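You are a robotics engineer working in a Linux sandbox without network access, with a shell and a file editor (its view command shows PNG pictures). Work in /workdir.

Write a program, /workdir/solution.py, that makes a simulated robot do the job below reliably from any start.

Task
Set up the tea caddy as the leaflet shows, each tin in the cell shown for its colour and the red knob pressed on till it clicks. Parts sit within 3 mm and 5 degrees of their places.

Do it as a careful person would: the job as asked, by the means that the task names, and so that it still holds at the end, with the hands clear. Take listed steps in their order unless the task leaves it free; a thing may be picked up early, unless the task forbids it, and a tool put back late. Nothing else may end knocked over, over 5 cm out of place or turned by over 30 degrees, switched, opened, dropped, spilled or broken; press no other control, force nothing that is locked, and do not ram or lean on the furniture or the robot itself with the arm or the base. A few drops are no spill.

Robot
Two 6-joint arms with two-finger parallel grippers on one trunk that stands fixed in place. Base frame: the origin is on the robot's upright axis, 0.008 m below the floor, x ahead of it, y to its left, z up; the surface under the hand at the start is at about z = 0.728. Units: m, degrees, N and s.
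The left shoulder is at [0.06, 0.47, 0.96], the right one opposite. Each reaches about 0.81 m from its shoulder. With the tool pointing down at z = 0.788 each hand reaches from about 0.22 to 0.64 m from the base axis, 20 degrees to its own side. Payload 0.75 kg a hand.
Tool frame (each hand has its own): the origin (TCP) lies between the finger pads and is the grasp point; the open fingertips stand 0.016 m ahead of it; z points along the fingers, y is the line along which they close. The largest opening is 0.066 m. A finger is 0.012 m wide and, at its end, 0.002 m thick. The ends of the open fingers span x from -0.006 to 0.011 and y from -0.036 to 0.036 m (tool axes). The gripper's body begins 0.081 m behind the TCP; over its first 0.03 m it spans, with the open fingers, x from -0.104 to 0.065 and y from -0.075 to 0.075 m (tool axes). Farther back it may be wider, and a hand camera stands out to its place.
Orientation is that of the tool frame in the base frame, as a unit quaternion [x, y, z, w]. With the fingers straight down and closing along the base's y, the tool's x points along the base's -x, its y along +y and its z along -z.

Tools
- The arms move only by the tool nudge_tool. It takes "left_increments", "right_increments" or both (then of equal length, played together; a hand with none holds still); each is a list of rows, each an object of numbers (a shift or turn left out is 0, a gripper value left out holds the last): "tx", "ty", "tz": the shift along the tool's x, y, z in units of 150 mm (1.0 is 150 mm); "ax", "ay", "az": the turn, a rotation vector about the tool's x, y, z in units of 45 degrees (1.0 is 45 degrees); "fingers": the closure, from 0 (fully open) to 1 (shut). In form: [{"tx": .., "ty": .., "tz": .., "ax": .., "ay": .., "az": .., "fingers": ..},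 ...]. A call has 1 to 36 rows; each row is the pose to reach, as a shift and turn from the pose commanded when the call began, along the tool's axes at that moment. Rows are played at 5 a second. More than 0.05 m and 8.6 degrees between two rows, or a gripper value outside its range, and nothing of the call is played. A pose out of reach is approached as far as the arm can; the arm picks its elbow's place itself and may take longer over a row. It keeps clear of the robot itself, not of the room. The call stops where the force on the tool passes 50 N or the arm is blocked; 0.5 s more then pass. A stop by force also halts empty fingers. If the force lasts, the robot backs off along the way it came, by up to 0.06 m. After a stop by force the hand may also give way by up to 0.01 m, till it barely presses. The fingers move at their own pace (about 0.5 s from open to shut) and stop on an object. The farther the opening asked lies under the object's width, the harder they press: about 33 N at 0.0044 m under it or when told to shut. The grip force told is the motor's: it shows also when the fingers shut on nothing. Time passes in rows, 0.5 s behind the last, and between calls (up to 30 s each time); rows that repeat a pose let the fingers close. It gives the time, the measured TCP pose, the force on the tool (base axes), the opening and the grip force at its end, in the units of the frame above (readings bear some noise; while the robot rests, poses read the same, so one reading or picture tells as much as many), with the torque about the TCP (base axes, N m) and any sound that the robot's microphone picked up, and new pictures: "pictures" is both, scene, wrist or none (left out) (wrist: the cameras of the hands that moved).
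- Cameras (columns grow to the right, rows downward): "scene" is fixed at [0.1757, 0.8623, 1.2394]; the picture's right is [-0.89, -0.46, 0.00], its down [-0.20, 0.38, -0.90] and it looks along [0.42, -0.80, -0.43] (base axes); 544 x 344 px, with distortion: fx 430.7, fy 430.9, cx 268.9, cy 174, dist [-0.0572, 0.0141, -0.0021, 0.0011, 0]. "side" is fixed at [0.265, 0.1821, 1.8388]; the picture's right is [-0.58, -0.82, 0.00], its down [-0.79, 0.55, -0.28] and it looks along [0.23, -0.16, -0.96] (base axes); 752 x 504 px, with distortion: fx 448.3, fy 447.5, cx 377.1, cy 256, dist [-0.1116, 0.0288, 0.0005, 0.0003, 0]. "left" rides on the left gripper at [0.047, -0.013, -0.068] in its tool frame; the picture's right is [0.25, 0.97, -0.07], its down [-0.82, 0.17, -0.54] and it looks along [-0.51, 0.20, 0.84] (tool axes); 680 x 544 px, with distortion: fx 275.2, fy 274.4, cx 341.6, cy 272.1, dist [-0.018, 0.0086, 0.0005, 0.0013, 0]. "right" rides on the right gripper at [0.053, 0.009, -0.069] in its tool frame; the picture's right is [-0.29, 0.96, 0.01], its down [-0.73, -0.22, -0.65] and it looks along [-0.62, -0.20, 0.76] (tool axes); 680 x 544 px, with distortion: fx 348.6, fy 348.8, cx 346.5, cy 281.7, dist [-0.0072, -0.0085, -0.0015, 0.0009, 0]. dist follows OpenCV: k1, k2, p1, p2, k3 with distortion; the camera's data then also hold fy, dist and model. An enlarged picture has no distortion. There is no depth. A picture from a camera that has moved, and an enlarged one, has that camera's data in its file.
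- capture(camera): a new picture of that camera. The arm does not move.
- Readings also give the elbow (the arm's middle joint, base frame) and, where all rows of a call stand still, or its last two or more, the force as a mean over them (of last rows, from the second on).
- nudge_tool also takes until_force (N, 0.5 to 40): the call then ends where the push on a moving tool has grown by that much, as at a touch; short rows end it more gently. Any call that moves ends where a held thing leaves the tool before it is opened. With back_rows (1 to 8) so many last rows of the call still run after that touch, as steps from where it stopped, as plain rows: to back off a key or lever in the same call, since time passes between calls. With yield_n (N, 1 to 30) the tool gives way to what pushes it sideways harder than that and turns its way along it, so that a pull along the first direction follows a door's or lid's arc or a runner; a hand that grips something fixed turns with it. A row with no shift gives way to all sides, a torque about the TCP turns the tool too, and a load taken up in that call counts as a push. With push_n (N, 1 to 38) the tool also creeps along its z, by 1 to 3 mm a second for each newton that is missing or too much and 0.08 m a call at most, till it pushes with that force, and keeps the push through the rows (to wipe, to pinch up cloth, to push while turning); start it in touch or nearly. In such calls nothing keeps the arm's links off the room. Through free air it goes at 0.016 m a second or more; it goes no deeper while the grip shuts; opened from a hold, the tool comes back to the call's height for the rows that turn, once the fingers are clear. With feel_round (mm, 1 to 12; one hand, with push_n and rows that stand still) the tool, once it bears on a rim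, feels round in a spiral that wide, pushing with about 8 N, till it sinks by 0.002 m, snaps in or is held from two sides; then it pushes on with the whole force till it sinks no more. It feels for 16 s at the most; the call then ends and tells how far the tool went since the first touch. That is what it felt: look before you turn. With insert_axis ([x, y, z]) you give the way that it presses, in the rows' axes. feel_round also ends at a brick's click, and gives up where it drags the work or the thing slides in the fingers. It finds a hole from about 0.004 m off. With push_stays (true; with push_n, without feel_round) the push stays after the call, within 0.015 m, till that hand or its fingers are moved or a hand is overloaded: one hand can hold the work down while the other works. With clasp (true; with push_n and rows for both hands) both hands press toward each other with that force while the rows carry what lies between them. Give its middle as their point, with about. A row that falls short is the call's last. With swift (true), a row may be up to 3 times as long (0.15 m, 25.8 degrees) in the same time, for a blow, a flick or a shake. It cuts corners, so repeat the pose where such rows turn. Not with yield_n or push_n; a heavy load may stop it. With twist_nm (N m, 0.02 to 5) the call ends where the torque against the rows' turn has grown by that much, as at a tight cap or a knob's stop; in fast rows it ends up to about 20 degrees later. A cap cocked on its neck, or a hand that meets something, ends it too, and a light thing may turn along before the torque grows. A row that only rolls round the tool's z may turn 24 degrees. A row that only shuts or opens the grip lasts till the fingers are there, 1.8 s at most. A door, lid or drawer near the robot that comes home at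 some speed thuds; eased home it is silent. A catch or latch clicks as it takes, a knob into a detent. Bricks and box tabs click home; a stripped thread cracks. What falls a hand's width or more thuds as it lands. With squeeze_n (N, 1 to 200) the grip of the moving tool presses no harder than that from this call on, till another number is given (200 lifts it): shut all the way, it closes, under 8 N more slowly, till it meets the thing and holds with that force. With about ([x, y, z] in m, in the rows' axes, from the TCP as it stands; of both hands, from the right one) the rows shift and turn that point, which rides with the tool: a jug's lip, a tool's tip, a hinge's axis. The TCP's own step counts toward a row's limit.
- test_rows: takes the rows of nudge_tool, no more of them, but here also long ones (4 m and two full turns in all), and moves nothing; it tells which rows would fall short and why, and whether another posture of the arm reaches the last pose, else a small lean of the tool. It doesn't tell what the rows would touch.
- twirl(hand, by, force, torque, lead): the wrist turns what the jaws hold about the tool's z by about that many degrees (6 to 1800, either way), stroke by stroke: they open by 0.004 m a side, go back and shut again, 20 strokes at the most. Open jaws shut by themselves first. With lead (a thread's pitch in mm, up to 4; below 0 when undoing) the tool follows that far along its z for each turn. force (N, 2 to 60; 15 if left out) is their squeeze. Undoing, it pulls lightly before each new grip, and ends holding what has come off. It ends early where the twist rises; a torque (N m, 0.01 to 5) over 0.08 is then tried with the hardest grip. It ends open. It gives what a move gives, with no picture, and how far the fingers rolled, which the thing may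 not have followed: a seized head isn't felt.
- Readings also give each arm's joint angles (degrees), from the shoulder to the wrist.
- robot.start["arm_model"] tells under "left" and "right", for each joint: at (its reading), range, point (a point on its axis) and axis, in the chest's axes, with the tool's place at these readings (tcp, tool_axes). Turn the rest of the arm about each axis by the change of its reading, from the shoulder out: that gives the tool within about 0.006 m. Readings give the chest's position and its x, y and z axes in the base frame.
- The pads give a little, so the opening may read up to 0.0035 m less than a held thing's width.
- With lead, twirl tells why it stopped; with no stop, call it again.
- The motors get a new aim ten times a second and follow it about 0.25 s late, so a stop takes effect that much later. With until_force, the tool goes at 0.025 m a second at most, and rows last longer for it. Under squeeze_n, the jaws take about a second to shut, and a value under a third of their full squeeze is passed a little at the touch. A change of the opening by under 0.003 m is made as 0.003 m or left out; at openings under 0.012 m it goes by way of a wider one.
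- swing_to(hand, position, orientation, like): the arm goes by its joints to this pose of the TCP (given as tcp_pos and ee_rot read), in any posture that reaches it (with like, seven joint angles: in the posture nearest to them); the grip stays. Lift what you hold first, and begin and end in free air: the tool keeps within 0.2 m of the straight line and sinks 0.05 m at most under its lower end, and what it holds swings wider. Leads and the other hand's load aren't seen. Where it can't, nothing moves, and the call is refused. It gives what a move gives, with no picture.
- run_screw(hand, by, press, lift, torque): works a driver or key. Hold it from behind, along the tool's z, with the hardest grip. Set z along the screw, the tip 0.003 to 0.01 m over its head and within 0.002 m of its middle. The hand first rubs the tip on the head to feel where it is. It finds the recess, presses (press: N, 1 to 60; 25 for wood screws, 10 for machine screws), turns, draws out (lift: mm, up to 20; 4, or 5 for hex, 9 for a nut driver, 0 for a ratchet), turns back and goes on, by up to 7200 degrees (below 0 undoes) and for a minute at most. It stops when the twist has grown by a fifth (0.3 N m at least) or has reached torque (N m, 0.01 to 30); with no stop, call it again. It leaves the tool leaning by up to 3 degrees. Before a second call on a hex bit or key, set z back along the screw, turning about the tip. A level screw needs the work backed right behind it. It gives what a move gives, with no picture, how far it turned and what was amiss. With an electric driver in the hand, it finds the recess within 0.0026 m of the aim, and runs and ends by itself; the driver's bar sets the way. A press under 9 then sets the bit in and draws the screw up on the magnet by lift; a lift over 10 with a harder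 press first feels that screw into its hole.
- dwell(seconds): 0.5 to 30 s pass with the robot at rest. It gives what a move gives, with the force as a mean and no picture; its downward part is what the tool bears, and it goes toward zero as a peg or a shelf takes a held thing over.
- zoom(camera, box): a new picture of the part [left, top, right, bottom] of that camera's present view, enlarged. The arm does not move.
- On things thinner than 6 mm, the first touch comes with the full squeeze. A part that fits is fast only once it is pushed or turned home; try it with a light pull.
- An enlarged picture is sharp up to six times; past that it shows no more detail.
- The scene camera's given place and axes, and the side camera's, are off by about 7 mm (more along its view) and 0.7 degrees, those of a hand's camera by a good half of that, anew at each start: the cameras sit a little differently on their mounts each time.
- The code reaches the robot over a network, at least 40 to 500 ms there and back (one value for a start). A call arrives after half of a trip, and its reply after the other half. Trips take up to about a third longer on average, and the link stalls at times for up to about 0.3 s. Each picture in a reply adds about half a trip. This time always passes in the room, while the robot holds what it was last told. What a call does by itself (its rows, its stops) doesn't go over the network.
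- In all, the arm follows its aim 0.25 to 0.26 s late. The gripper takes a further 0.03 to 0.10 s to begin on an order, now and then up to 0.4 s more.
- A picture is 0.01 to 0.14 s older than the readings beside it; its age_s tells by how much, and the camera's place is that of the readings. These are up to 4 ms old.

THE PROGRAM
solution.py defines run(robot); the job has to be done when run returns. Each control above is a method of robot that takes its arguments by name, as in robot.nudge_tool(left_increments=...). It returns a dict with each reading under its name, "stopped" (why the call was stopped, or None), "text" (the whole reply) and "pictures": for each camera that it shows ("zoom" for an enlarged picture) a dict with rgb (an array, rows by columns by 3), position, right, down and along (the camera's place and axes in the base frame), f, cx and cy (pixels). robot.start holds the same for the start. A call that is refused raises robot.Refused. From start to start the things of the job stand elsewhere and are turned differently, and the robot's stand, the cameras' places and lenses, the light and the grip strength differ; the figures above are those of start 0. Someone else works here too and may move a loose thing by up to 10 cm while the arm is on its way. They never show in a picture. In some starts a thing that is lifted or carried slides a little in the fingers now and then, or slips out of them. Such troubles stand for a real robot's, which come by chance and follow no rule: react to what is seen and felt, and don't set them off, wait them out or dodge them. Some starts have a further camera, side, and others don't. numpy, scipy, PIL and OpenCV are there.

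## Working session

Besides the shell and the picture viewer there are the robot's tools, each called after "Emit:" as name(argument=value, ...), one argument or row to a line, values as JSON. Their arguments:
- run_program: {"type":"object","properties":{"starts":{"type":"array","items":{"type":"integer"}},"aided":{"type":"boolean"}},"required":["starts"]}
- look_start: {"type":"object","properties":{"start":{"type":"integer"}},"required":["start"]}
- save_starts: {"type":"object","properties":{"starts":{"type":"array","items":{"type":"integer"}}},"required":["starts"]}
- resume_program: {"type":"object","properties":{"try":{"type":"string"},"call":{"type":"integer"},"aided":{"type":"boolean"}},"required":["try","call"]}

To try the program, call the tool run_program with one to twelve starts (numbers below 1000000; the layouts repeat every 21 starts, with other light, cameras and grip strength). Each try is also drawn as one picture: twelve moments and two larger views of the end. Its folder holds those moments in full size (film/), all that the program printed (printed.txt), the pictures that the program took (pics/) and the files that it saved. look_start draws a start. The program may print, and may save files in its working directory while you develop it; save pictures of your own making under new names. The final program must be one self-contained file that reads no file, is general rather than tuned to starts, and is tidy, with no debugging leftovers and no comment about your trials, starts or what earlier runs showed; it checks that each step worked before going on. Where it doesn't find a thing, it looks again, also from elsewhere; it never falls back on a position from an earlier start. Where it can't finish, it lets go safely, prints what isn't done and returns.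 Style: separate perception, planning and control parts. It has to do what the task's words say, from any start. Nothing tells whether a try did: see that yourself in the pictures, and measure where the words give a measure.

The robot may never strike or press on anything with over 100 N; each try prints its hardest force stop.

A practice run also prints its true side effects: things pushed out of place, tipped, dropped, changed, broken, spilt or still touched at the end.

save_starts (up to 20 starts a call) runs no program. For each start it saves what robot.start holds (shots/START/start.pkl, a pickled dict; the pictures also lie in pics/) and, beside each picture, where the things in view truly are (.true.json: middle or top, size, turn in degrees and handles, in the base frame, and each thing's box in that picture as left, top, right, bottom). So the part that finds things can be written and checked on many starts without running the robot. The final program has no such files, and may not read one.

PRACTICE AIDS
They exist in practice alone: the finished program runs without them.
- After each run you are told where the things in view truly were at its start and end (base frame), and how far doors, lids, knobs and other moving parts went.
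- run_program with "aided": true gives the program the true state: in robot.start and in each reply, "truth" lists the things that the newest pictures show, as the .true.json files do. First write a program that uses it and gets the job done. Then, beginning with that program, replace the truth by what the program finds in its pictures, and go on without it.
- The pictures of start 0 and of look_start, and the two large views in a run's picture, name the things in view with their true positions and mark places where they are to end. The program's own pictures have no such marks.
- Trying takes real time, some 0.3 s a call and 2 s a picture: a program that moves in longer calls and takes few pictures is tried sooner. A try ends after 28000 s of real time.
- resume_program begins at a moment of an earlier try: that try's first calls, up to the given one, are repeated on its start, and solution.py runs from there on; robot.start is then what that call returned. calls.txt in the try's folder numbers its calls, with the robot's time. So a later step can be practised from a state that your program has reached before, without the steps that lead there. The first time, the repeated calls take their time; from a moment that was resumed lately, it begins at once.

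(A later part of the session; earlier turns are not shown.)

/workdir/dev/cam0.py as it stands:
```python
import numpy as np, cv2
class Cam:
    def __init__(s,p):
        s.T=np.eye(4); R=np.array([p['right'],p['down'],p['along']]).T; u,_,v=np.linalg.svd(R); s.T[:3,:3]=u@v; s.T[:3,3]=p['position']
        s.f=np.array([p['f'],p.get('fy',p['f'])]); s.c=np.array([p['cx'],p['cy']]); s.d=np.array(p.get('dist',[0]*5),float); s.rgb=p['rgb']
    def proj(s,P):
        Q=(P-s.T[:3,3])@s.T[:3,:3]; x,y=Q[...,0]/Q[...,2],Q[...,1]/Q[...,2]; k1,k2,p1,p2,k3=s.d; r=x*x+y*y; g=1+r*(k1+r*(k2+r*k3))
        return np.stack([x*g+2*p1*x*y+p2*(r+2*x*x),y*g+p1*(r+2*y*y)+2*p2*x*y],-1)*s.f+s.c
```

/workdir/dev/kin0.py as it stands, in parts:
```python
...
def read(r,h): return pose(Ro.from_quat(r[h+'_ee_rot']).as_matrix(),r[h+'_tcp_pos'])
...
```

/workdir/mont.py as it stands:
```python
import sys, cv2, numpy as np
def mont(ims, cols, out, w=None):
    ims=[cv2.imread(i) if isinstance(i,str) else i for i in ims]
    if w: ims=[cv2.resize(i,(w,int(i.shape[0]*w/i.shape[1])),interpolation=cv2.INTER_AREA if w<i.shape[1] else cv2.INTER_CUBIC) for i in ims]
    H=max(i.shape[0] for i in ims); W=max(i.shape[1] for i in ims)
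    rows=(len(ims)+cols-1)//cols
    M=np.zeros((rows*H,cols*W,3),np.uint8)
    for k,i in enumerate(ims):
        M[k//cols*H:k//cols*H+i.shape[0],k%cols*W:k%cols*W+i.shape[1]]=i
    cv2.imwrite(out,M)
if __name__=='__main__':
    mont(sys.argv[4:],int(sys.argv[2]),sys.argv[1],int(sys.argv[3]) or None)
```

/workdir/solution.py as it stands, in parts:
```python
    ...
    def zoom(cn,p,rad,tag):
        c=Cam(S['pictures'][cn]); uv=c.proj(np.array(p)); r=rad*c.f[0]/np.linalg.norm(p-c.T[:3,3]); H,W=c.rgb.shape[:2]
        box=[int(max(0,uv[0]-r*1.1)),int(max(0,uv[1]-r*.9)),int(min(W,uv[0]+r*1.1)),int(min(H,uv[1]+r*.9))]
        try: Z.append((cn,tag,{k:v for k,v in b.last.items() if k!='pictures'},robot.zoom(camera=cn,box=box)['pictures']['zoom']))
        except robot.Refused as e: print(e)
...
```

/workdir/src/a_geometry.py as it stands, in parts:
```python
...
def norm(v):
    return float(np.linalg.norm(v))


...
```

```bash
cd /workdir && cat src/c_vision.py dev/lib.py dev/kin0.py
```

```text
# =============================================================================
# Perception: pictures, and fitting the shapes' edges to them
# =============================================================================

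def camera_pose(picture):
    u, _, v = np.linalg.svd(np.array([picture["right"], picture["down"], picture["along"]]).T)
    return pose(u @ v, picture["position"])


def chroma(rgb):
    log = np.log(np.asarray(rgb, np.float32) + 6)
    return log[..., :2] - log[..., 1:]


class View:
    """A picture, its lens and the frame of the camera that took it."""

    def __init__(self, picture, camera, masks=()):
        self.rgb, self.camera, self.masks = np.ascontiguousarray(picture["rgb"]), camera, list(masks)
        self.focal = np.array([picture["f"], picture.get("fy", picture["f"])])
        self.middle = np.array([picture["cx"], picture["cy"]]) - 0.5
        self.dist = np.array(picture.get("dist", np.zeros(5)), float)
        self.size = np.array(self.rgb.shape[1::-1])

    def project(self, points):
        """Pixels of base-frame points; far outside the picture for points that the lens can't see."""
        q = apply(inverse(self.camera.T), points)
        x, y = np.moveaxis(q[..., :2] / np.maximum(q[..., 2:], 1e-4), -1, 0)
        k1, k2, p1, p2, k3 = self.dist
        r = x * x + y * y
        bent = r < 4
        gain = 1 + bent * r * (k1 + r * (k2 + r * k3))
        return np.stack([x * gain + bent * (2 * p1 * x * y + p2 * (r + 2 * x * x)),
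                         y * gain + bent * (p1 * (r + 2 * y * y) + 2 * p2 * x * y)], -1) * self.focal + self.middle

    def rays(self, pixels):
        flat = ((np.asarray(pixels, float) - self.middle) / self.focal).reshape(-1, 1, 2)
        flat = cv2.undistortPoints(flat, np.eye(3), self.dist)[:, 0]
        return unit(np.c_[flat, np.ones(len(flat))]) @ self.camera.T[:3, :3].T

    def holds(self, pixels, margin=3):
        return np.all((pixels > margin) & (pixels < self.size - 1 - margin), axis=-1)

    def colours(self, pixels):
        """The picture's colours at an array of pixels with two leading axes."""
        return cv2.remap(self.rgb, pixels.astype(np.float32), None, cv2.INTER_LINEAR, borderMode=cv2.BORDER_REPLICATE)


def first_hits(eye, points, bodies):
    """For rays from eye through points: share of the way to the first body met, and that body's index."""
    nearest, index = np.full(len(points), np.inf), np.full(len(points), -1)
    directions = unit(points - eye)
    for k, body in enumerate(bodies):
        to_centre = body.outside(body.shape.centre) - eye
        near = np.flatnonzero(to_centre @ to_centre - np.maximum(directions @ to_centre, 0) ** 2
                              < (body.shape.radius * body.scale) ** 2)
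        if len(near):
            local_eye = body.inside(eye)
            t = body.shape.hit(local_eye, body.inside(points[near]) - local_eye)
            closer = t < nearest[near]
            nearest[near[closer]], index[near[closer]] = t[closer], k
    return nearest, index


class Edges:
    """The edge samples of one body that one view should show, and the colour step expected at each."""

    def __init__(self, view, body, scene):
        self.view, self.body = view, body
        eye, R = view.camera.p, body.T[:3, :3]
        samples = body.shape.edge_samples(body.inside(eye))
        pixels = view.project(body.outside(samples[:, 0]))
        across = np.linalg.norm(np.cross(samples[:, 1] @ R.T, unit(body.outside(samples[:, 0]) - eye)), axis=1)
        keep = view.holds(pixels, 4) & (across > 0.3)
        travelled = np.cumsum(np.minimum(np.linalg.norm(np.diff(pixels[keep], axis=0, prepend=0), axis=1), 7)) // 7
        samples = samples[keep][np.diff(travelled, prepend=-1) > 0]
        scene = list(scene) + view.masks
        points, out = body.outside(samples[:, 0]), samples[:, 2] @ R.T
        seen = first_hits(eye, points + 0.2 * MM * out, scene)[0] > 1
        samples, points, out = samples[seen], points[seen], out[seen]
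        aside = unit(np.cross(samples[:, 1] @ R.T, points - eye))
        aside *= np.where((aside * out).sum(1) < 0, -1, 1)[:, None]
        pixel = np.linalg.norm(points - eye, axis=1, keepdims=True) / view.focal[0]
        behind = first_hits(eye, points + 2.5 * pixel * aside, scene)[1]
        palette = np.array([CHROMA[b.colour] for b in scene] + [CHROMA["table"]])
        self.step = np.array(CHROMA[body.colour]) - palette[behind]
        self.outline = np.linalg.norm(self.step, axis=1) > 0.01
        self.local, self.along, self.aside = samples[:, 0], samples[:, 1], aside @ R

    def __len__(self):
        return len(self.local)

    def place(self):
        """Project the samples; `pull` is how a point's movement shifts its edge in the picture."""
        view, R = self.view, self.body.T[:3, :3]
        self.points = self.body.outside(self.local)
        self.pixels = view.project(self.points)
        slopes = np.stack([view.project(self.points + 1e-5 * d) - self.pixels for d in np.eye(3)], -1) / 1e-5
        self.tangent = unit(np.einsum("nij,nj->ni", slopes, self.along @ R.T))
        self.normal = self.tangent[:, ::-1] * (1, -1)
        self.pull = np.einsum("ni,nij->nj", self.normal, slopes)
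        flip = np.where((self.pull * (self.aside @ R.T)).sum(1) < 0, -1, 1)[:, None]
        self.normal, self.pull = self.normal * flip, self.pull * flip

    def candidates(self, reach, count=5):
        """Offsets (px along the normal) and weights of the likeliest picture edges near each sample."""
        offsets = np.arange(-reach - 3, reach + 4)
        line = self.pixels[:, None] + offsets[:, None] * self.normal[:, None]
        profile = np.mean([self.view.colours(line + a * self.tangent[:, None]) for a in (-3, -1.5, 0, 1.5, 3)],
                          axis=0, dtype=np.float32)
        change = profile[:, 4:-2] - profile[:, 2:-4]
        light = change.mean(2)
        slope = np.sqrt(light ** 2 + 2 * ((change - light[..., None]) ** 2).sum(2))
        inner, outer = (profile[:, :-6] + profile[:, 1:-5]) / 2, (profile[:, 6:] + profile[:, 5:-1]) / 2
        contrast = slope / ((inner + outer).mean(2) / 2 + 25)
        expected = self.step[:, None]
        size = np.linalg.norm(expected, axis=2)
        found = chroma(inner) - chroma(outer)
        share = np.clip((found * expected).sum(2) / (size ** 2 + 1e-6), 0.7, 1.2)
        misfit = np.linalg.norm(found - share[..., None] * expected, axis=2) / (0.16 + 0.12 * size)
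        weight = contrast ** 2 / (contrast ** 2 + 0.1 ** 2) * np.exp(-misfit ** 2 / 2)
        before, after = np.roll(slope, 1, 1), np.roll(slope, -1, 1)
        weight *= (slope >= before) & (slope > after) & self.view.holds(line[:, 3:-3])
        weight[:, [0, -1]] = 0
        where = offsets[3:-3] + np.clip((before - after) / (2 * np.minimum(before + after - 2 * slope, -1e-6)), -1, 1)
        best = np.argsort(-weight, axis=1)[:, :count]
        return np.take_along_axis(where, best, 1), np.take_along_axis(weight, best, 1)


class Fit:
    """Moves the loose frames until the bodies' edges lie on the edges in the views.

    loose maps a frame to how far it may be off: six spreads (shift, turn, in its own axes)
    or a matrix whose columns are independent twists.
    """

    def __init__(self, views, bodies, scene, loose, loose_scale=0.0, rounds=(1.0, 0.35, 0.08)):
        self.frames = list(loose)
        self.spreads = [np.diag(s) if np.ndim(s) == 1 else s for s in loose.values()]
        self.starts = [f.local.copy() for f in self.frames]
        self.bodies, self.loose_scale = bodies, loose_scale
        self.scales = [b.scale for b in bodies]
        self.cuts = np.cumsum([0] + [s.shape[1] for s in self.spreads])
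        self.state = np.zeros(self.cuts[-1] + 1)
        self.covariance = np.eye(len(self.state))
        self.edges = []
        for width in rounds:
            self.edges = [e for e in (Edges(v, b, scene) for v in views for b in bodies) if len(e)]
            if self.edges:
                self._settle(width)

    def _jacobian(self, edges):
        columns = []
        for frame, spread in zip(self.frames, self.spreads):
            sign = int(edges.body.rides_on(frame)) - int(edges.view.camera.rides_on(frame))
            T = frame.T
            moment = np.cross(edges.points - T[:3, 3], edges.pull)
            columns.append(sign * np.c_[edges.pull @ T[:3, :3], moment @ T[:3, :3]] @ spread)
        growth = ((edges.points - edges.body.p) * edges.pull).sum(1) * self.loose_scale
        return np.column_stack(columns + [growth])

    def _settle(self, width):
        """Softly assign picture edges to samples, ever more narrowly, and solve for the state."""
        parts = []
        for edges in self.edges:
            edges.place()
            J = self._jacobian(edges)
            blur = np.clip(width * np.linalg.norm(J, axis=1), 1.2, 30)
            parts.append((J, blur, *edges.candidates(int(2.2 * np.percentile(blur, 80)) + 2), edges.outline))
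        J, blur, offsets, weights, outline = (np.concatenate(p) for p in zip(*parts))
        start = self.state.copy()
        for narrowing in np.geomspace(1, 0.2, 10):
            sigma = np.maximum(blur * narrowing, 0.8)
            gaps = offsets - (J @ (self.state - start))[:, None]
            belief = weights * np.exp(-0.5 * (gaps / sigma[:, None]) ** 2)
            total = belief.sum(1)
            aim = (belief * offsets).sum(1) / (total + 1e-9)
            trust = total / (total + 0.15) * np.where(outline, 1, 0.6 / sigma) / (2.5 + 0.5 * sigma ** 2)
            information = J.T @ (J * trust[:, None]) + np.eye(len(start))
            self.state = np.linalg.solve(information, J.T @ (trust * (aim + J @ start)))
        self.covariance = np.linalg.inv(information)
        gaps = offsets - (J @ (self.state - start))[:, None]
        matched = ((np.abs(gaps) < 1.6) & (weights > 0.08)).any(1)
        ends = np.cumsum([len(e) for e in self.edges])[:-1]
        for edges, part, gap in zip(self.edges, np.split(matched, ends), np.split(aim - J @ (self.state - start), ends)):
            edges.matched, edges.gap = part, gap
        self._write(self.state)

    def _write(self, state):
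        for k, frame in enumerate(self.frames):
            frame.local = self.starts[k] @ twist(self.spreads[k] @ state[self.cuts[k]:self.cuts[k + 1]])
        for body, scale in zip(self.bodies, self.scales):
            body.scale = scale * (1 + self.loose_scale * state[-1])

    def undo(self):
        self._write(0 * self.state)

    def redo(self):
        self._write(self.state)

    def support(self, body=None, view=None):
        """How many outline samples found their edge, and their share of those in view."""
        hits = [e.matched[e.outline] for e in self.edges if body in (None, e.body) and view in (None, e.view)]
        hits = np.concatenate(hits + [np.zeros(0, bool)])
        return int(hits.sum()), hits.sum() / max(len(hits), 1)
import glob,os,pickle,json,sys,time
for _f in sorted(glob.glob('/workdir/src/*.py')): exec(compile(open(_f).read(),_f,'exec'))
sys.path.insert(0,'/workdir')
from mont import mont
np.set_printoptions(suppress=True,linewidth=200,precision=3)
def draw(view,fit=None,bodies=None,scene=None,k=1,masks=False):
    im=cv2.resize(view.rgb[...,::-1],None,fx=k,fy=k,interpolation=cv2.INTER_CUBIC).copy()
    es=[e for e in fit.edges if e.view is view] if fit else [Edges(view,b,scene or bodies) for b in bodies]
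    for e in es:
        if not len(e): continue
        e.place()
        for i,p in enumerate(e.pixels):
            m=getattr(e,'matched',None)
            c=(255,0,255) if m is None else ((0,255,0) if e.outline[i] else (255,255,0)) if m[i] else ((0,0,255) if e.outline[i] else (255,0,0))
            a,b=((p+.5+s*1.5*e.tangent[i])*k-.5 for s in (-1,1))
            cv2.line(im,tuple((a*16).astype(int)),tuple((b*16).astype(int)),c,1,cv2.LINE_AA,4)
    if masks:
        for b in view.masks:
            for s in b.shape.solids:
                P=b.outside(s)
                for i,j in {tuple(sorted((t[a],t[a-1]))) for t in ConvexHull(s).simplices for a in range(3)}:
                    L=P[i]+np.linspace(0,1,30)[:,None]*(P[j]-P[i]); px=view.project(L); px=px[view.holds(px,-50)]
                    if len(px)>1: cv2.polylines(im,[(px*k).astype(np.int32)],False,(0,200,255),1)
    return im
import numpy as np, pickle, time
from scipy.spatial.transform import Rotation as Ro
UP,FORE,HAND=0.30594,0.3,0.1997
BEND=np.arctan2(0.06,0.3)
def Rz(a): c,s=np.cos(a),np.sin(a); return np.array([[c,-s,0],[s,c,0],[0,0,1.]])
def Ry(a): c,s=np.cos(a),np.sin(a); return np.array([[c,0,s],[0,1.,0],[-s,0,c]])
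def Rx(a): c,s=np.cos(a),np.sin(a); return np.array([[1.,0,0],[0,c,-s],[0,s,c]])
def pose(R,p): T=np.eye(4); T[:3,:3]=R; T[:3,3]=p; return T
def inv(T): return pose(T[:3,:3].T,-T[:3,:3].T@T[:3,3])
SH={'left':np.array([.06,.47,.96]),'right':np.array([.06,-.47,.96])}
SG={'left':np.array([-1,1,1,-1,1,-1.]),'right':np.ones(6)}
def q_of(r,h): return np.radians(np.delete(r[h+'_joint angles'],2))*SG[h]
def fk(h,q):
    A=Rz(q[0]); e=SH[h]+A@Ry(q[1]+BEND)@[0,0,UP]; B=A@Ry(q[1]+q[2]); w=e+B@[0,0,FORE]
    R=B@Rz(q[3])@Ry(q[4])@Rz(q[5]); return pose(R,w+R[:,2]*HAND)
def ik(h,T):
    w=T[:3,3]-T[:3,2]*HAND-SH[h]; d=np.linalg.norm(w)
    c=(d*d-UP*UP-FORE*FORE)/(2*UP*FORE)
    if c>1: return None
    b=np.arccos(c); q0=np.arctan2(w[1],w[0])
    a=np.arctan2(np.hypot(*w[:2]),w[2])-np.arctan2(FORE*np.sin(b),UP+FORE*np.cos(b))
    q1=a-BEND;q2=b+BEND; M=(Rz(q0)@Ry(q1+q2)).T@T[:3,:3]
    return np.array([q0,q1,q2,np.arctan2(M[1,2],M[0,2]),np.arccos(np.clip(M[2,2],-1,1)),np.arctan2(M[2,1],-M[2,0])])
def read(r,h): return pose(Ro.from_quat(r[h+'_ee_rot']).as_matrix(),r[h+'_tcp_pos'])
def tool(p,az=0,tilt=0,roll=0): return pose(Rz(np.radians(az))@Ry(np.pi-np.radians(tilt))@Rz(np.radians(roll)),p)
def row(T0,T):
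    D=inv(T0)@T; v=Ro.from_matrix(D[:3,:3]).as_rotvec()/np.radians(45); t=D[:3,3]/.15
    return dict(zip(['tx','ty','tz','ax','ay','az'],map(float,[*t,*v])))
def lerp(A,B,u): return pose(A[:3,:3]@Ro.from_rotvec(u*Ro.from_matrix(A[:3,:3].T@B[:3,:3]).as_rotvec()).as_matrix(),A[:3,3]*(1-u)+B[:3,3]*u)
class Bot:
    def __init__(s,robot):
        s.r=robot; s.last=robot.start; s.cmd={h:read(robot.start,h) for h in SH}; s.log=[('start',None,dict(s.cmd),robot.start)]
    def go(s,h,T,tag='',step=.03,hold=0,fingers=None,quiet=False,**kw):
        A=s.cmd[h]; n=int(max(np.linalg.norm(A[:3,3]-T[:3,3])/step,np.degrees(Ro.from_matrix(A[:3,:3].T@T[:3,:3]).magnitude())/7))+1
        rows=[row(A,lerp(A,T,min(1,(i+1)/n))) for i in range(n+hold)]
        if fingers is not None:
            for x in rows: x['fingers']=fingers
        r=s.r.nudge_tool(**{h+'_increments':rows},**kw); s.cmd[h]=T; s.last=r
        s.log.append((tag,h,dict(s.cmd),r))
        M=read(r,h); qc=ik(h,T); qm=ik(h,M)
        if qm is None: qm=q_of(r,h)
        if not quiet: print(f"{tag:8s} t={r['time']:.1f}",np.round(M[:3,3]*1e3,1),'dp',np.round((M-T)[:3,3]*1e3,1),'dq',np.round(np.degrees(qm-qc),2) if qc is not None else None,'F',r[h+'_force'],r[h+'_gripper_width'],r['stopped'] or '')
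        return r
    def save(s): pickle.dump(s.log,open('log.pkl','wb'))
np.set_printoptions(suppress=True,linewidth=200)
```

```bash
cd /workdir && cat solution.py dev/cal1.py dev/cal3.py
```

```text
import sys; sys.path.insert(0,'/workdir/dev')
from kin0 import *
from cam0 import *
def thing(r,n): return [t for t in r['truth'] if t['name']==n][0]
def run(robot):
    b=Bot(robot); rng=np.random.default_rng(int(robot.start['pictures']['left']['f']*10))
    S=robot.start; Z=[]
    def park(h):
        sg=1 if h=='left' else -1
        b.go(h,tool([.3,sg*.25,1.02],0,0),'park',quiet=True)
        return b.go(h,tool([.08,sg*.22,1.0],-sg*30,0),'park',quiet=True,pictures='both')
    def zoom(cn,p,rad,tag):
        c=Cam(S['pictures'][cn]); uv=c.proj(np.array(p)); r=rad*c.f[0]/np.linalg.norm(p-c.T[:3,3]); H,W=c.rgb.shape[:2]
        box=[int(max(0,uv[0]-r*1.1)),int(max(0,uv[1]-r*.9)),int(min(W,uv[0]+r*1.1)),int(min(H,uv[1]+r*.9))]
        try: Z.append((cn,tag,{k:v for k,v in b.last.items() if k!='pictures'},robot.zoom(camera=cn,box=box)['pictures']['zoom']))
        except robot.Refused as e: print(e)
    park('left'); r=park('right'); print(list(r['pictures']))
    for cn in ['side','scene']:
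        Z.append((cn,'full',b.last,robot.capture(camera=cn)['pictures'][cn]))
        for n,off,rad in [('tea caddy',(0,0,-.03),.17),('long divider',(-.04,0,0),.15),('caddy handle',(0,.09,0),.09),('caddy handle',(0,-.1,0),.09),('rooibos tea tin',(0,0,0),.2)]:
            zoom(cn,np.add(thing(S,n)['centre'],off),rad,n)
        zoom(cn,np.array([.8,.33,.8]),.25,'leaflet')
    def looks(h,n,count,dz=0,dmin=.2,dmax=.4,zmin=.96):
        c=np.array(thing(S,n)['centre']); c[2]+=dz; k=0; sg=1 if h=='left' else -1
        for _ in range(20000):
            if k>=count: break
            p=np.array([rng.uniform(.25,.62),sg*rng.uniform(-.1,.5),rng.uniform(zmin,1.08)]); d=c-p
            az=np.degrees(np.arctan2(d[1],d[0])); tl=np.degrees(np.arctan2(np.hypot(*d[:2]),-d[2]))
            T=tool(p,az,tl,az+rng.uniform(-85,85)+sg*25)@pose(Ry(np.radians(rng.uniform(10,22)))@Rx(np.radians(sg*8)),[0,0,0])
            q=ik(h,T)
            if q is None or q[2]<np.radians(30) or q[4]<np.radians(25) or abs(q[3])>1.3 or q[4]>2.1 or abs(q[5])>2.5 or not dmin<np.linalg.norm(d)<dmax: continue
            k+=1
            b.go(h,T,n,hold=1,pictures='wrist',quiet=True)
    for h,sg in [('left',1),('right',-1)]:
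        b.go(h,tool([.3,sg*.25,1.02],0,0),'park',quiet=True)
        looks(h,'tea caddy',16,-.05,.15)
        if h=='left': looks(h,'long divider',6,0,.1,.25); looks(h,'short divider',4,0,.1,.23)
        else: looks(h,'caddy handle',6,0,.1,.26); looks(h,'handle knob',4,0,.1,.25); looks(h,'mint tea tin',3,0,.1,.22)
        for roll in [0,45,90]:
            b.go(h,tool([.45,sg*.25,.93],-sg*roll,0),'grip',quiet=True,hold=1)
            for cn in ['side','scene']: zoom(cn,np.array([.45,sg*.25,1.02]),.15,'grip'+h)
        q=ik(h,tool([.3,0,.93],-sg*60,10))
        for i in range(7):
            q2=q+np.radians(2)*(-1)**i*np.array([1,1,-1,1,1,1]); b.go(h,fk(h,q2),'fric',step=.03 if i==0 else .01,hold=4)
        park(h)
    pickle.dump(Z,open('zoom.pkl','wb'))
    b.save()
from lib import *
def caddy(L=138,W=73,H=52,w=6,li=4.5,fl=6,pw=22,pt=10,ph=158,g=3.25,hz=138,hr=9,kx=51,ky=6.5,kw=4.5,kz0=6,kz1=46):
    b=[(-L,L,-W,W,0,fl)]
    for s in (-1,1):
        b+=[(-L,L,s*(W-w),s*W,fl,H),(s*(L-w),s*L,-W+w,W-w,fl,H),(s*L,s*(L+pt),-pw,pw,0,ph)]
        for x0,x1 in [(-L+w,-65-g),(-65+g,-g),(g,65-g),(65+g,L-w)]: b.append((x0,x1,s*(W-w-li),s*(W-w),fl,H))
        for t in (-1,1): b.append((s*(L-w-li),s*(L-w),t*g,t*(W-w-li),fl,H))
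        b.append((s*kx,s*(kx+kw),W,W+ky,kz0,kz1))
    b.append((-kx-kw,kx+kw,W+ky,W+ky+kw,kz0,kz1))
    S=Blocks(b)
    for x in (-L-pt,-L,L,L+pt): S.add_hole((x,0,hz),hr)
    return S
def truth_caddy(S): return Body('caddy',S,'oak',pose(turn(Z*-86*DEG),[.593,-.031,.7283])@shift([0,-.006*1.065,0]),1.065)
if __name__=='__main__':
    S=caddy(); ims=[]
    for s in [0,21,42,63,84]:
        Zs=pickle.load(open(f'/workdir/runs/008_start{s}/zoom.pkl','rb'))
        for cn in ['side','scene']:
            P=[z[3] for z in Zs if z[0]==cn and z[1]=='tea caddy']
            cam=Frame(camera_pose(P[0])); V=[View(p,cam) for p in P]; c=truth_caddy(S)
            t=time.time(); f=Fit(V,[c],[c],{cam:np.r_[[7*MM]*3,[.6*DEG]*3]},rounds=(1,.4,.15,.1))
            print(s,cn,f.support(),f.state,time.time()-t)
            if s in(0,84): ims+=[draw(v,f) for v in V[:3:2]]
    mont(ims[:6],3,'/workdir/v/a.png')
from lib import *
import kin0
D=pickle.load(open('calposes.pkl','rb'))
def gravity(h,q):
    # torques per joint for unit masses at elbow, wrist, hand
    out=[]
    def pts(q):
        A=kin0.Rz(q[0]); e=A@kin0.Ry(q[1]+kin0.BEND)@[0,0,kin0.UP]; T=kin0.fk(h,q); return np.array([e[2],(T@[0,0,-.2,1])[2],(T@[-.01,0,-.1,1])[2]])
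    return -np.array([(pts(q+1e-5*d)-pts(q))/1e-5 for d in np.eye(6)])@np.array([.8,.6,.75])*9.81
for s in [0,21,42,63,84]:
  for h in ['left','right']:
    L=[d for d in D if d['s']==s and d['h']==h]
    for d in L: d['qm']=kin0.ik(h,d['T']); d['g']=gravity(h,d['qm']); d['lag']=np.tanh((kin0.ik(h,d['cmd'])-d['qm'])/.002)
    def res(x,mode):
        o=[x[:6]/(2*DEG),x[6:12]/(2*DEG),x[12:18]/np.r_[[1*MM]*3,[.3*DEG]*3],x[18:24]/np.r_[[1*MM]*3,.02*DEG,.02*DEG,.4*DEG],x[24:]/(.3*DEG)]
        for d in L:
            T=kin0.fk(h,d['qm']+x[:6]+(mode>0)*x[6:12]*d['g']+(mode>1)*x[24:]*d['lag'])@twist(x[12:18]); C=shift([.59,-.03,.73]); o.append(difference(T,C@twist(x[18:24])@inverse(C)@d['true'])/np.r_[[1*MM]*3,[.2*DEG]*3])
        return np.concatenate(o)
    raw=np.array([difference(d['T'],d['true']) for d in L])/np.r_[[MM]*3,[DEG]*3]
    print(s,h,'raw mean',raw.mean(0).round(1),'sd',raw.std(0).round(2))
    for mode in (0,1,2):
        r=least_squares(res,np.zeros(30),args=(mode,)); e=r.fun[30:].reshape(-1,6)*np.r_[1,1,1,.2,.2,.2]; x=r.x
        if mode==0: print('    rms',e.std(0).round(2))
        if mode==1: print('    rms',e.std(0).round(2),'off',(x[:6]/DEG).round(1),'comp',(x[7:11]/DEG).round(2),'tool',(x[12:18]/np.r_[[MM]*3,[DEG]*3]).round(1),'cad',(x[18:21]/MM).round(1),(x[23]/DEG).round(1))
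        if mode==2: print('    rms',e.std(0).round(2),'back',(x[24:]/DEG).round(2))
```

View /workdir/start0/pics/000_side.png

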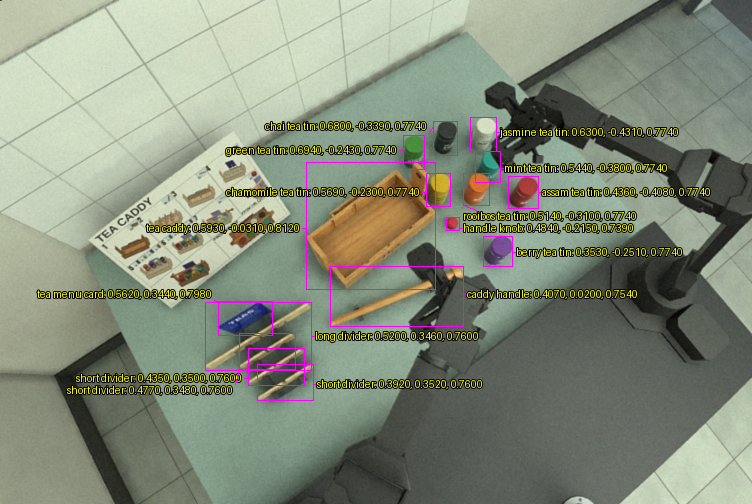

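View /workdir/start0/pics/000_scene.png

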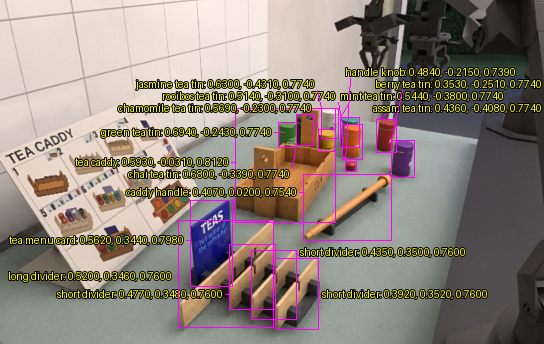

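```bash
cd /workdir/dev && cat > t1.py <<'E'
from lib import *
import kin0
L=pickle.load(open('/workdir/runs/009_start1/log.pkl','rb'))
for tag,h,cmd,r in L[1:40]:
    d=(kin0.read(r,h)-cmd[h])[:3,3]*1e3
    if norm(d)>15 or r['stopped']: print(tag,h,d.round(),r['stopped'],r['text'][:300].replace('\n',' | '),r[h+'_joint angles'])
    if norm(d)>100: break
for s in (1,7,17):
    Zs=pickle.load(open(f'/workdir/runs/009_start{s}/zoom.pkl','rb'))
    print([(z[0],z[1],z[3]['rgb'].shape[:2]) for z in Zs])
ims=[]
for s in (1,7,17):
    Zs=pickle.load(open(f'/workdir/runs/009_start{s}/zoom.pkl','rb'))
    ims+=[z[3]['rgb'][...,::-1] for z in Zs if z[1]=='full']
mont(ims,2,'/workdir/v/a.png',752)
E
python3 t1.py; cat ../mont.py
```

```text
long divider left [ 6. 39. 18.] None time: 64.9 | left_tcp_pos: [0.5913, 0.3905, 0.9778] | left_ee_rot: [-0.018, 0.985, -0.141, -0.099] | left_force: [-1.1, -1.0, 0.2] | left_wrist_torque: [-0.01, -0.02, 0.03] | left_gripper_width: 0.066 | left_grasp_force: 0.0 | left_joint angles: [2.4, 58.1, 0.0, 12.9, 19.1, 118.5, 12.3] | left_elbow: [0.3461, 0.457 [2.4, 58.1, 0.0, 12.9, 19.1, 118.5, 12.3]
long divider left [-32.  50.  -4.] None time: 69.1 | left_tcp_pos: [0.5728, 0.4322, 0.9941] | left_ee_rot: [0.824, -0.468, 0.294, 0.122] | left_force: [6.1, -0.8, -0.2] | left_wrist_torque: [-0.04, 0.01, -0.05] | left_gripper_width: 0.066 | left_grasp_force: 0.0 | left_joint angles: [-7.5, 18.4, 0.0, 85.6, 36.7, 60.7, 99.2] | left_elbow: [0.2098, 0.4899, [-7.5, 18.4, 0.0, 85.6, 36.7, 60.7, 99.2]
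long divider left [26. 18. 29.] None time: 72.5 | left_tcp_pos: [0.5784, 0.3678, 0.9968] | left_ee_rot: [-0.342, 0.929, -0.134, -0.048] | left_force: [-2.3, 0.2, -0.6] | left_wrist_torque: [-0.03, 0.07, 0.0] | left_gripper_width: 0.066 | left_grasp_force: 0.0 | left_joint angles: [5.0, 34.9, 0.0, 52.0, 16.4, 91.5, 46.1] | left_elbow: [0.2801, 0.4509,  [5.0, 34.9, 0.0, 52.0, 16.4, 91.5, 46.1]
short divider left [-15. -39.  19.] None time: 74.3 | left_tcp_pos: [0.5191, 0.3699, 0.98] | left_ee_rot: [-0.265, 0.893, -0.284, -0.228] | left_force: [4.7, -0.7, -0.3] | left_wrist_torque: [0.09, -0.01, 0.05] | left_gripper_width: 0.066 | left_grasp_force: 0.1 | left_joint angles: [-2.9, 33.5, 0.0, 66.2, 38.6, 99.3, 29.9] | left_elbow: [0.275, 0.481, 1. [-2.9, 33.5, 0.0, 66.2, 38.6, 99.3, 29.9]
short divider left [ -4. -21.  28.] None time: 76.6 | left_tcp_pos: [0.531, 0.3669, 0.9894] | left_ee_rot: [0.16, 0.934, -0.236, -0.216] | left_force: [-6.9, 0.4, -1.9] | left_wrist_torque: [-0.05, -0.03, 0.07] | left_gripper_width: 0.066 | left_grasp_force: 0.1 | left_joint angles: [2.9, 51.2, 0.0, 29.9, 29.0, 125.3, -5.2] | left_elbow: [0.3309, 0.4561,  [2.9, 51.2, 0.0, 29.9, 29.0, 125.3, -5.2]
short divider left [  0. -52.  26.] None time: 78.9 | left_tcp_pos: [0.5121, 0.3528, 1.0041] | left_ee_rot: [-0.195, 0.943, -0.226, -0.147] | left_force: [5.6, -0.6, -0.2] | left_wrist_torque: [-0.06, 0.03, -0.06] | left_gripper_width: 0.066 | left_grasp_force: 0.0 | left_joint angles: [2.4, 27.5, 0.0, 67.1, 29.6, 95.7, 26.1] | left_elbow: [0.251, 0.4621, [2.4, 27.5, 0.0, 67.1, 29.6, 95.7, 26.1]
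short divider left [ 38. -26.  39.] None time: 80.6 | left_tcp_pos: [0.5428, 0.3399, 1.0075] | left_ee_rot: [0.051, 0.963, -0.186, -0.189] | left_force: [-5.3, 1.2, -0.5] | left_wrist_torque: [-0.01, -0.03, 0.03] | left_gripper_width: 0.066 | left_grasp_force: 0.1 | left_joint angles: [6.4, 53.1, 0.0, 20.0, 27.6, 125.4, 12.7] | left_elbow: [0.334, 0.439,  [6.4, 53.1, 0.0, 20.0, 27.6, 125.4, 12.7]
grip left [101.  85.  76.] None time: 81.8 | left_tcp_pos: [0.551, 0.3347, 1.006] | left_ee_rot: [-0.007, 0.965, -0.186, -0.183] | left_force: [-3.1, 0.0, -1.2] | left_wrist_torque: [0.01, -0.06, 0.04] | left_gripper_width: 0.066 | left_grasp_force: 0.1 | left_joint angles: [6.4, 55.4, 0.0, 15.7, 29.2, 124.9, 20.7] | left_elbow: [0.3391, 0.439, 1 [6.4, 55.4, 0.0, 15.7, 29.2, 124.9, 20.7]
[('side', 'full', (504, 752)), ('side', 'tea caddy', (503, 752)), ('side', 'long divider', (503, 752)), ('side', 'caddy handle', (503, 752)), ('side', 'caddy handle', (503, 752)), ('side', 'rooibos tea tin', (503, 752)), ('side', 'leaflet', (503, 752)), ('scene', 'full', (344, 544)), ('scene', 'tea caddy', (346, 544)), ('scene', 'long divider', (346, 544)), ('scene', 'caddy handle', (346, 544)), ('scene', 'caddy handle', (346, 544)), ('scene', 'rooibos tea tin', (346, 544)), ('scene', 'leaflet', (346, 544)), ('side', 'gripleft', (503, 752)), ('scene', 'gripleft', (346, 544)), ('side', 'gripleft', (503, 752)), ('scene', 'gripleft', (346, 544)), ('side', 'gripleft', (503, 752)), ('scene', 'gripleft', (346, 544)), ('side', 'gripright', (503, 752)), ('scene', 'gripright', (346, 544)), ('side', 'gripright', (503, 752)), ('scene', 'gripright', (346, 544)), ('side', 'gripright', (503, 752)), ('scene', 'gripright', (346, 544))]
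[('side', 'full', (504, 752)), ('side', 'tea caddy', (503, 752)), ('side', 'long divider', (503, 752)), ('side', 'caddy handle', (503, 752)), ('side', 'caddy handle', (503, 752)), ('side', 'rooibos tea tin', (503, 752)), ('side', 'leaflet', (503, 752)), ('scene', 'full', (344, 544)), ('scene', 'tea caddy', (346, 544)), ('scene', 'long divider', (346, 544)), ('scene', 'caddy handle', (346, 544)), ('scene', 'caddy handle', (346, 544)), ('scene', 'rooibos tea tin', (346, 544)), ('scene', 'leaflet', (346, 544)), ('side', 'gripleft', (503, 752)), ('scene', 'gripleft', (346, 544)), ('side', 'gripleft', (503, 752)), ('scene', 'gripleft', (346, 544)), ('side', 'gripleft', (503, 752)), ('scene', 'gripleft', (346, 544)), ('side', 'gripright', (503, 752)), ('scene', 'gripright', (346, 544)), ('side', 'gripright', (503, 752)), ('scene', 'gripright', (346, 544)), ('side', 'gripright', (503, 752)), ('scene', 'gripright', (346, 544))]
[('side', 'full', (504, 752)), ('side', 'tea caddy', (503, 752)), ('side', 'long divider', (503, 752)), ('side', 'caddy handle', (503, 752)), ('side', 'caddy handle', (503, 752)), ('side', 'rooibos tea tin', (503, 752)), ('side', 'leaflet', (503, 752)), ('scene', 'full', (344, 544)), ('scene', 'tea caddy', (346, 544)), ('scene', 'long divider', (346, 544)), ('scene', 'caddy handle', (346, 544)), ('scene', 'caddy handle', (346, 544)), ('scene', 'rooibos tea tin', (346, 544)), ('scene', 'leaflet', (346, 544)), ('side', 'gripleft', (503, 752)), ('scene', 'gripleft', (346, 544)), ('side', 'gripleft', (503, 752)), ('scene', 'gripleft', (346, 544)), ('side', 'gripleft', (503, 752)), ('scene', 'gripleft', (346, 544)), ('side', 'gripright', (503, 752)), ('scene', 'gripright', (346, 544)), ('side', 'gripright', (503, 752)), ('scene', 'gripright', (346, 544)), ('side',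 'gripright', (503, 752)), ('scene', 'gripright', (346, 544))]
import sys, cv2, numpy as np
def mont(ims, cols, out, w=None):
    ims=[cv2.imread(i) if isinstance(i,str) else i for i in ims]
    if w: ims=[cv2.resize(i,(w,int(i.shape[0]*w/i.shape[1])),interpolation=cv2.INTER_AREA if w<i.shape[1] else cv2.INTER_CUBIC) for i in ims]
    H=max(i.shape[0] for i in ims); W=max(i.shape[1] for i in ims)
    rows=(len(ims)+cols-1)//cols
    M=np.zeros((rows*H,cols*W,3),np.uint8)
    for k,i in enumerate(ims):
        M[k//cols*H:k//cols*H+i.shape[0],k%cols*W:k%cols*W+i.shape[1]]=i
    cv2.imwrite(out,M)
if __name__=='__main__':
    mont(sys.argv[4:],int(sys.argv[2]),sys.argv[1],int(sys.argv[3]) or None)
```

View /workdir/v/a.png

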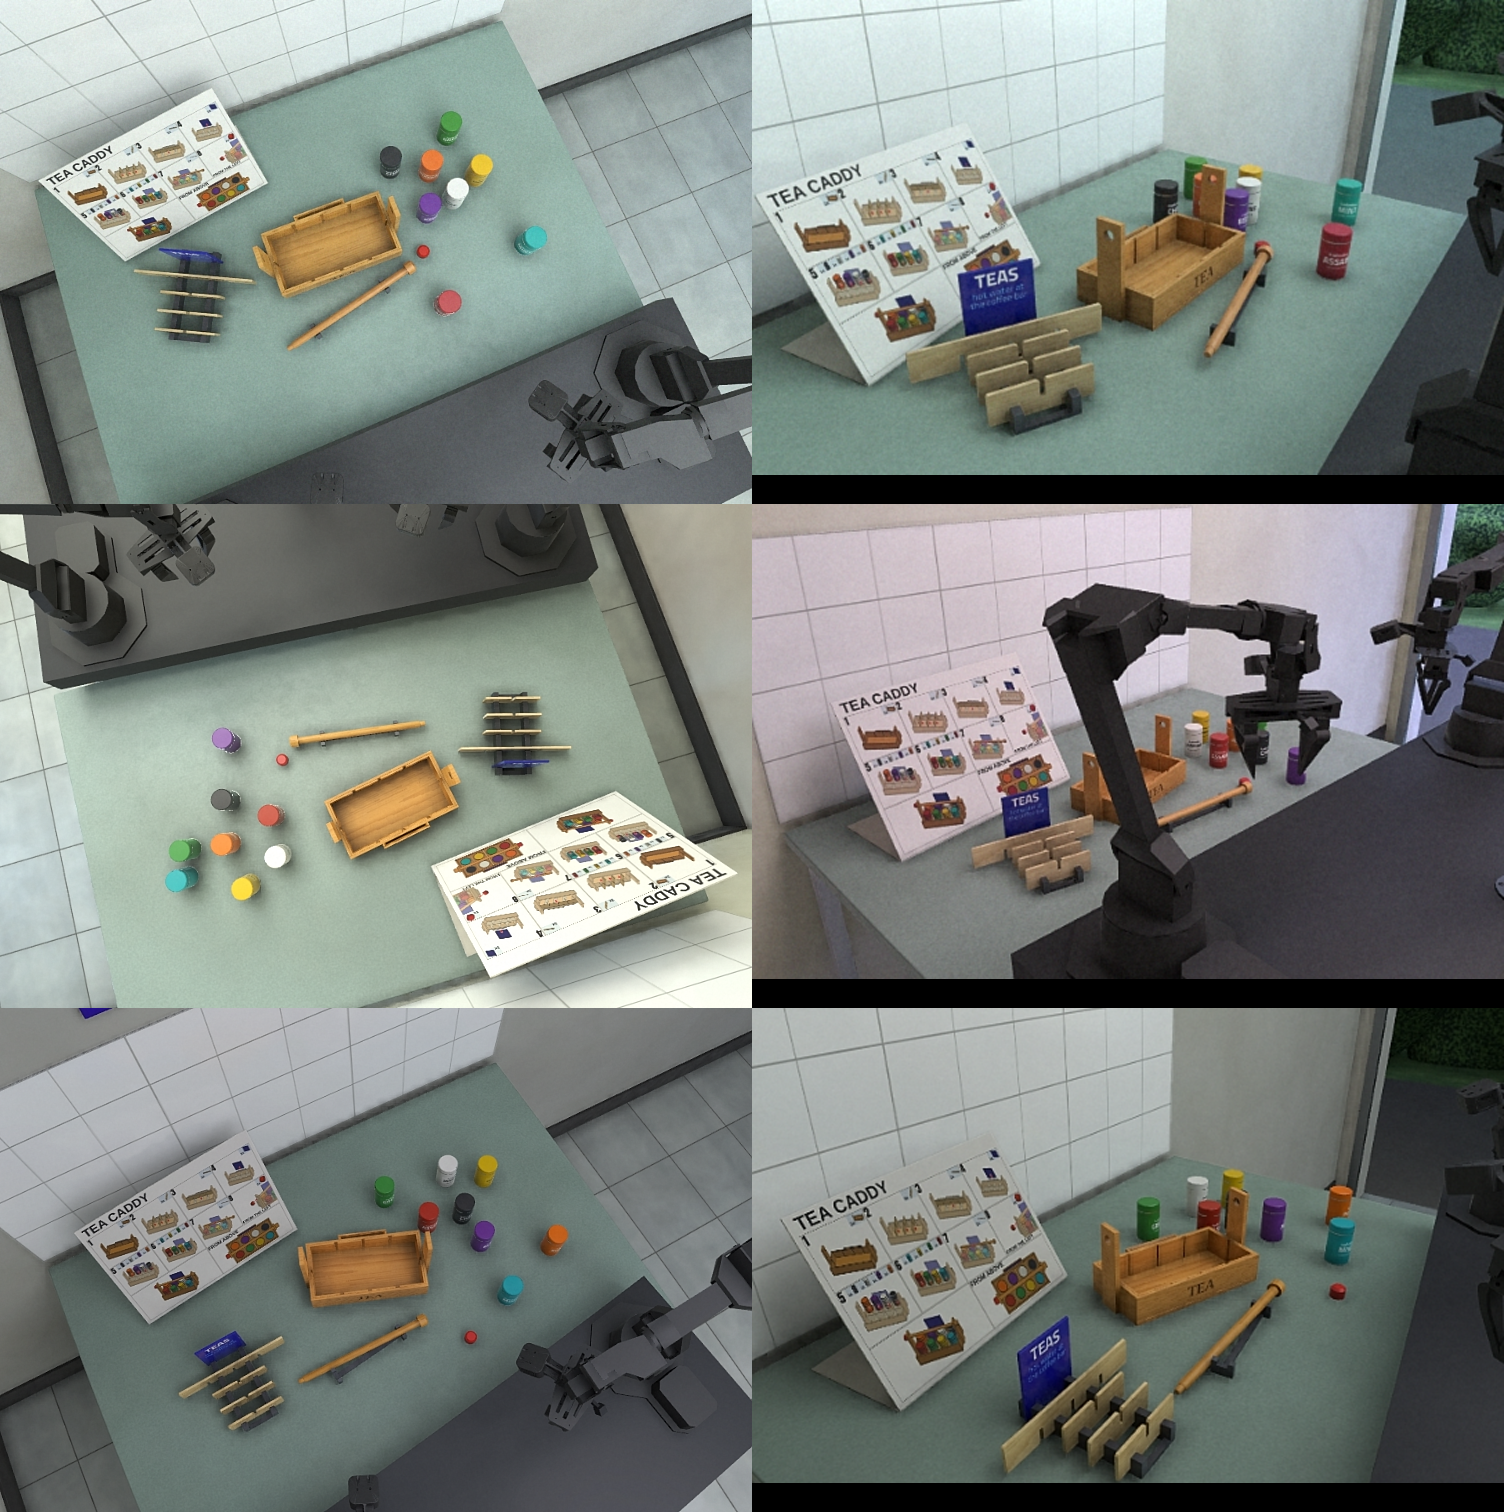

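```bash
cd /workdir/dev && cat > t1.py <<'E'
from lib import *
import kin0
L=pickle.load(open('/workdir/runs/009_start1/log.pkl','rb'))
k=0
for tag,h,cmd,r in L[1:40]:
    d=(kin0.read(r,h)-cmd[h])[:3,3]*1e3
    if norm(d)>15 and k<1: print(r['text'][-420:]); k+=1; print(list(r))
ims=[]
for s in (1,7,17):
    L=pickle.load(open(f'/workdir/runs/009_start{s}/log.pkl','rb'))
    P=[r['pictures'][h]['rgb'][...,::-1] for tag,h,cmd,r in L if tag in('long divider','short divider')]
    ims+=P[1::5]
    print([(t['name'],t['centre'],t['size'],t['yaw'],t.get('tilt')) for t in L[0][3]['truth'] if 'divider' in t['name'] or 'card' in t['name']])
mont(ims,2,'/workdir/v/a.png',680)
E
python3 t1.py
```

```text
t: [-0.259, 0.966, -0.006, 0.008]
right_force: [-0.2, 0.7, 1.0]
right_wrist_torque: [-0.01, 0.03, 0.05]
right_gripper_width: 0.066
right_grasp_force: 0.0
right_joint angles: [85.8, -19.0, 0.0, 121.4, -1.1, 78.0, 55.9]
right_elbow: [0.0571, -0.5108, 1.2632]
left joints allow a turn about the tool's z of: [180.0, -160.0]
chest position: [-0.0, 0.0, 0.9598]
chest axes: [[1.0, 0.0, 0.0], [0.0, 1.0, 0.0], [0.0, 0.0, 1.0]]
['stopped', 'text', 'time', 'left_tcp_pos', 'left_ee_rot', 'left_force', 'left_wrist_torque', 'left_gripper_width', 'left_grasp_force', 'left_joint angles', 'left_elbow', 'left hand out of reach, approached as far as the arm can', 'right_tcp_pos', 'right_ee_rot', 'right_force', 'right_wrist_torque', 'right_gripper_width', 'right_grasp_force', 'right_joint angles', 'right_elbow', "left joints allow a turn about the tool's z of", 'chest position', 'chest axes', 'truth', 'pictures']
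[('short divider', [0.523, 0.42, 0.754], [0.14, 0.005, 0.047], -117.0, 0), ('short divider', [0.561, 0.4, 0.754], [0.14, 0.005, 0.047], -117.0, 0), ('short divider', [0.599, 0.381, 0.754], [0.14, 0.005, 0.047], -117.0, 0), ('long divider', [0.637, 0.362, 0.754], [0.278, 0.005, 0.047], -117.0, 0), ('tea menu card', [0.674, 0.342, 0.791], [0.106, 0.005, 0.122], -117.0, 0)]
[('short divider', [0.405, 0.376, 0.741], [0.122, 0.005, 0.041], -101.0, 0), ('short divider', [0.441, 0.369, 0.741], [0.122, 0.005, 0.041], -101.0, 0), ('short divider', [0.477, 0.358, 0.741], [0.122, 0.005, 0.041], -102.0, 0), ('long divider', [0.514, 0.354, 0.741], [0.243, 0.005, 0.041], -101.0, 0), ('tea menu card', [0.55, 0.347, 0.774], [0.093, 0.005, 0.107], -101.0, 0)]
[('short divider', [0.437, 0.273, 0.757], [0.129, 0.005, 0.043], -95.0, 0), ('short divider', [0.476, 0.27, 0.757], [0.129, 0.005, 0.043], -95.0, 0), ('short divider', [0.515, 0.267, 0.757], [0.129, 0.005, 0.043], -95.0, 0), ('long divider', [0.554, 0.264, 0.757], [0.258, 0.005, 0.043], -95.0, 0), ('tea menu card', [0.594, 0.261, 0.792], [0.099, 0.005, 0.113], -95.0, 0)]
```

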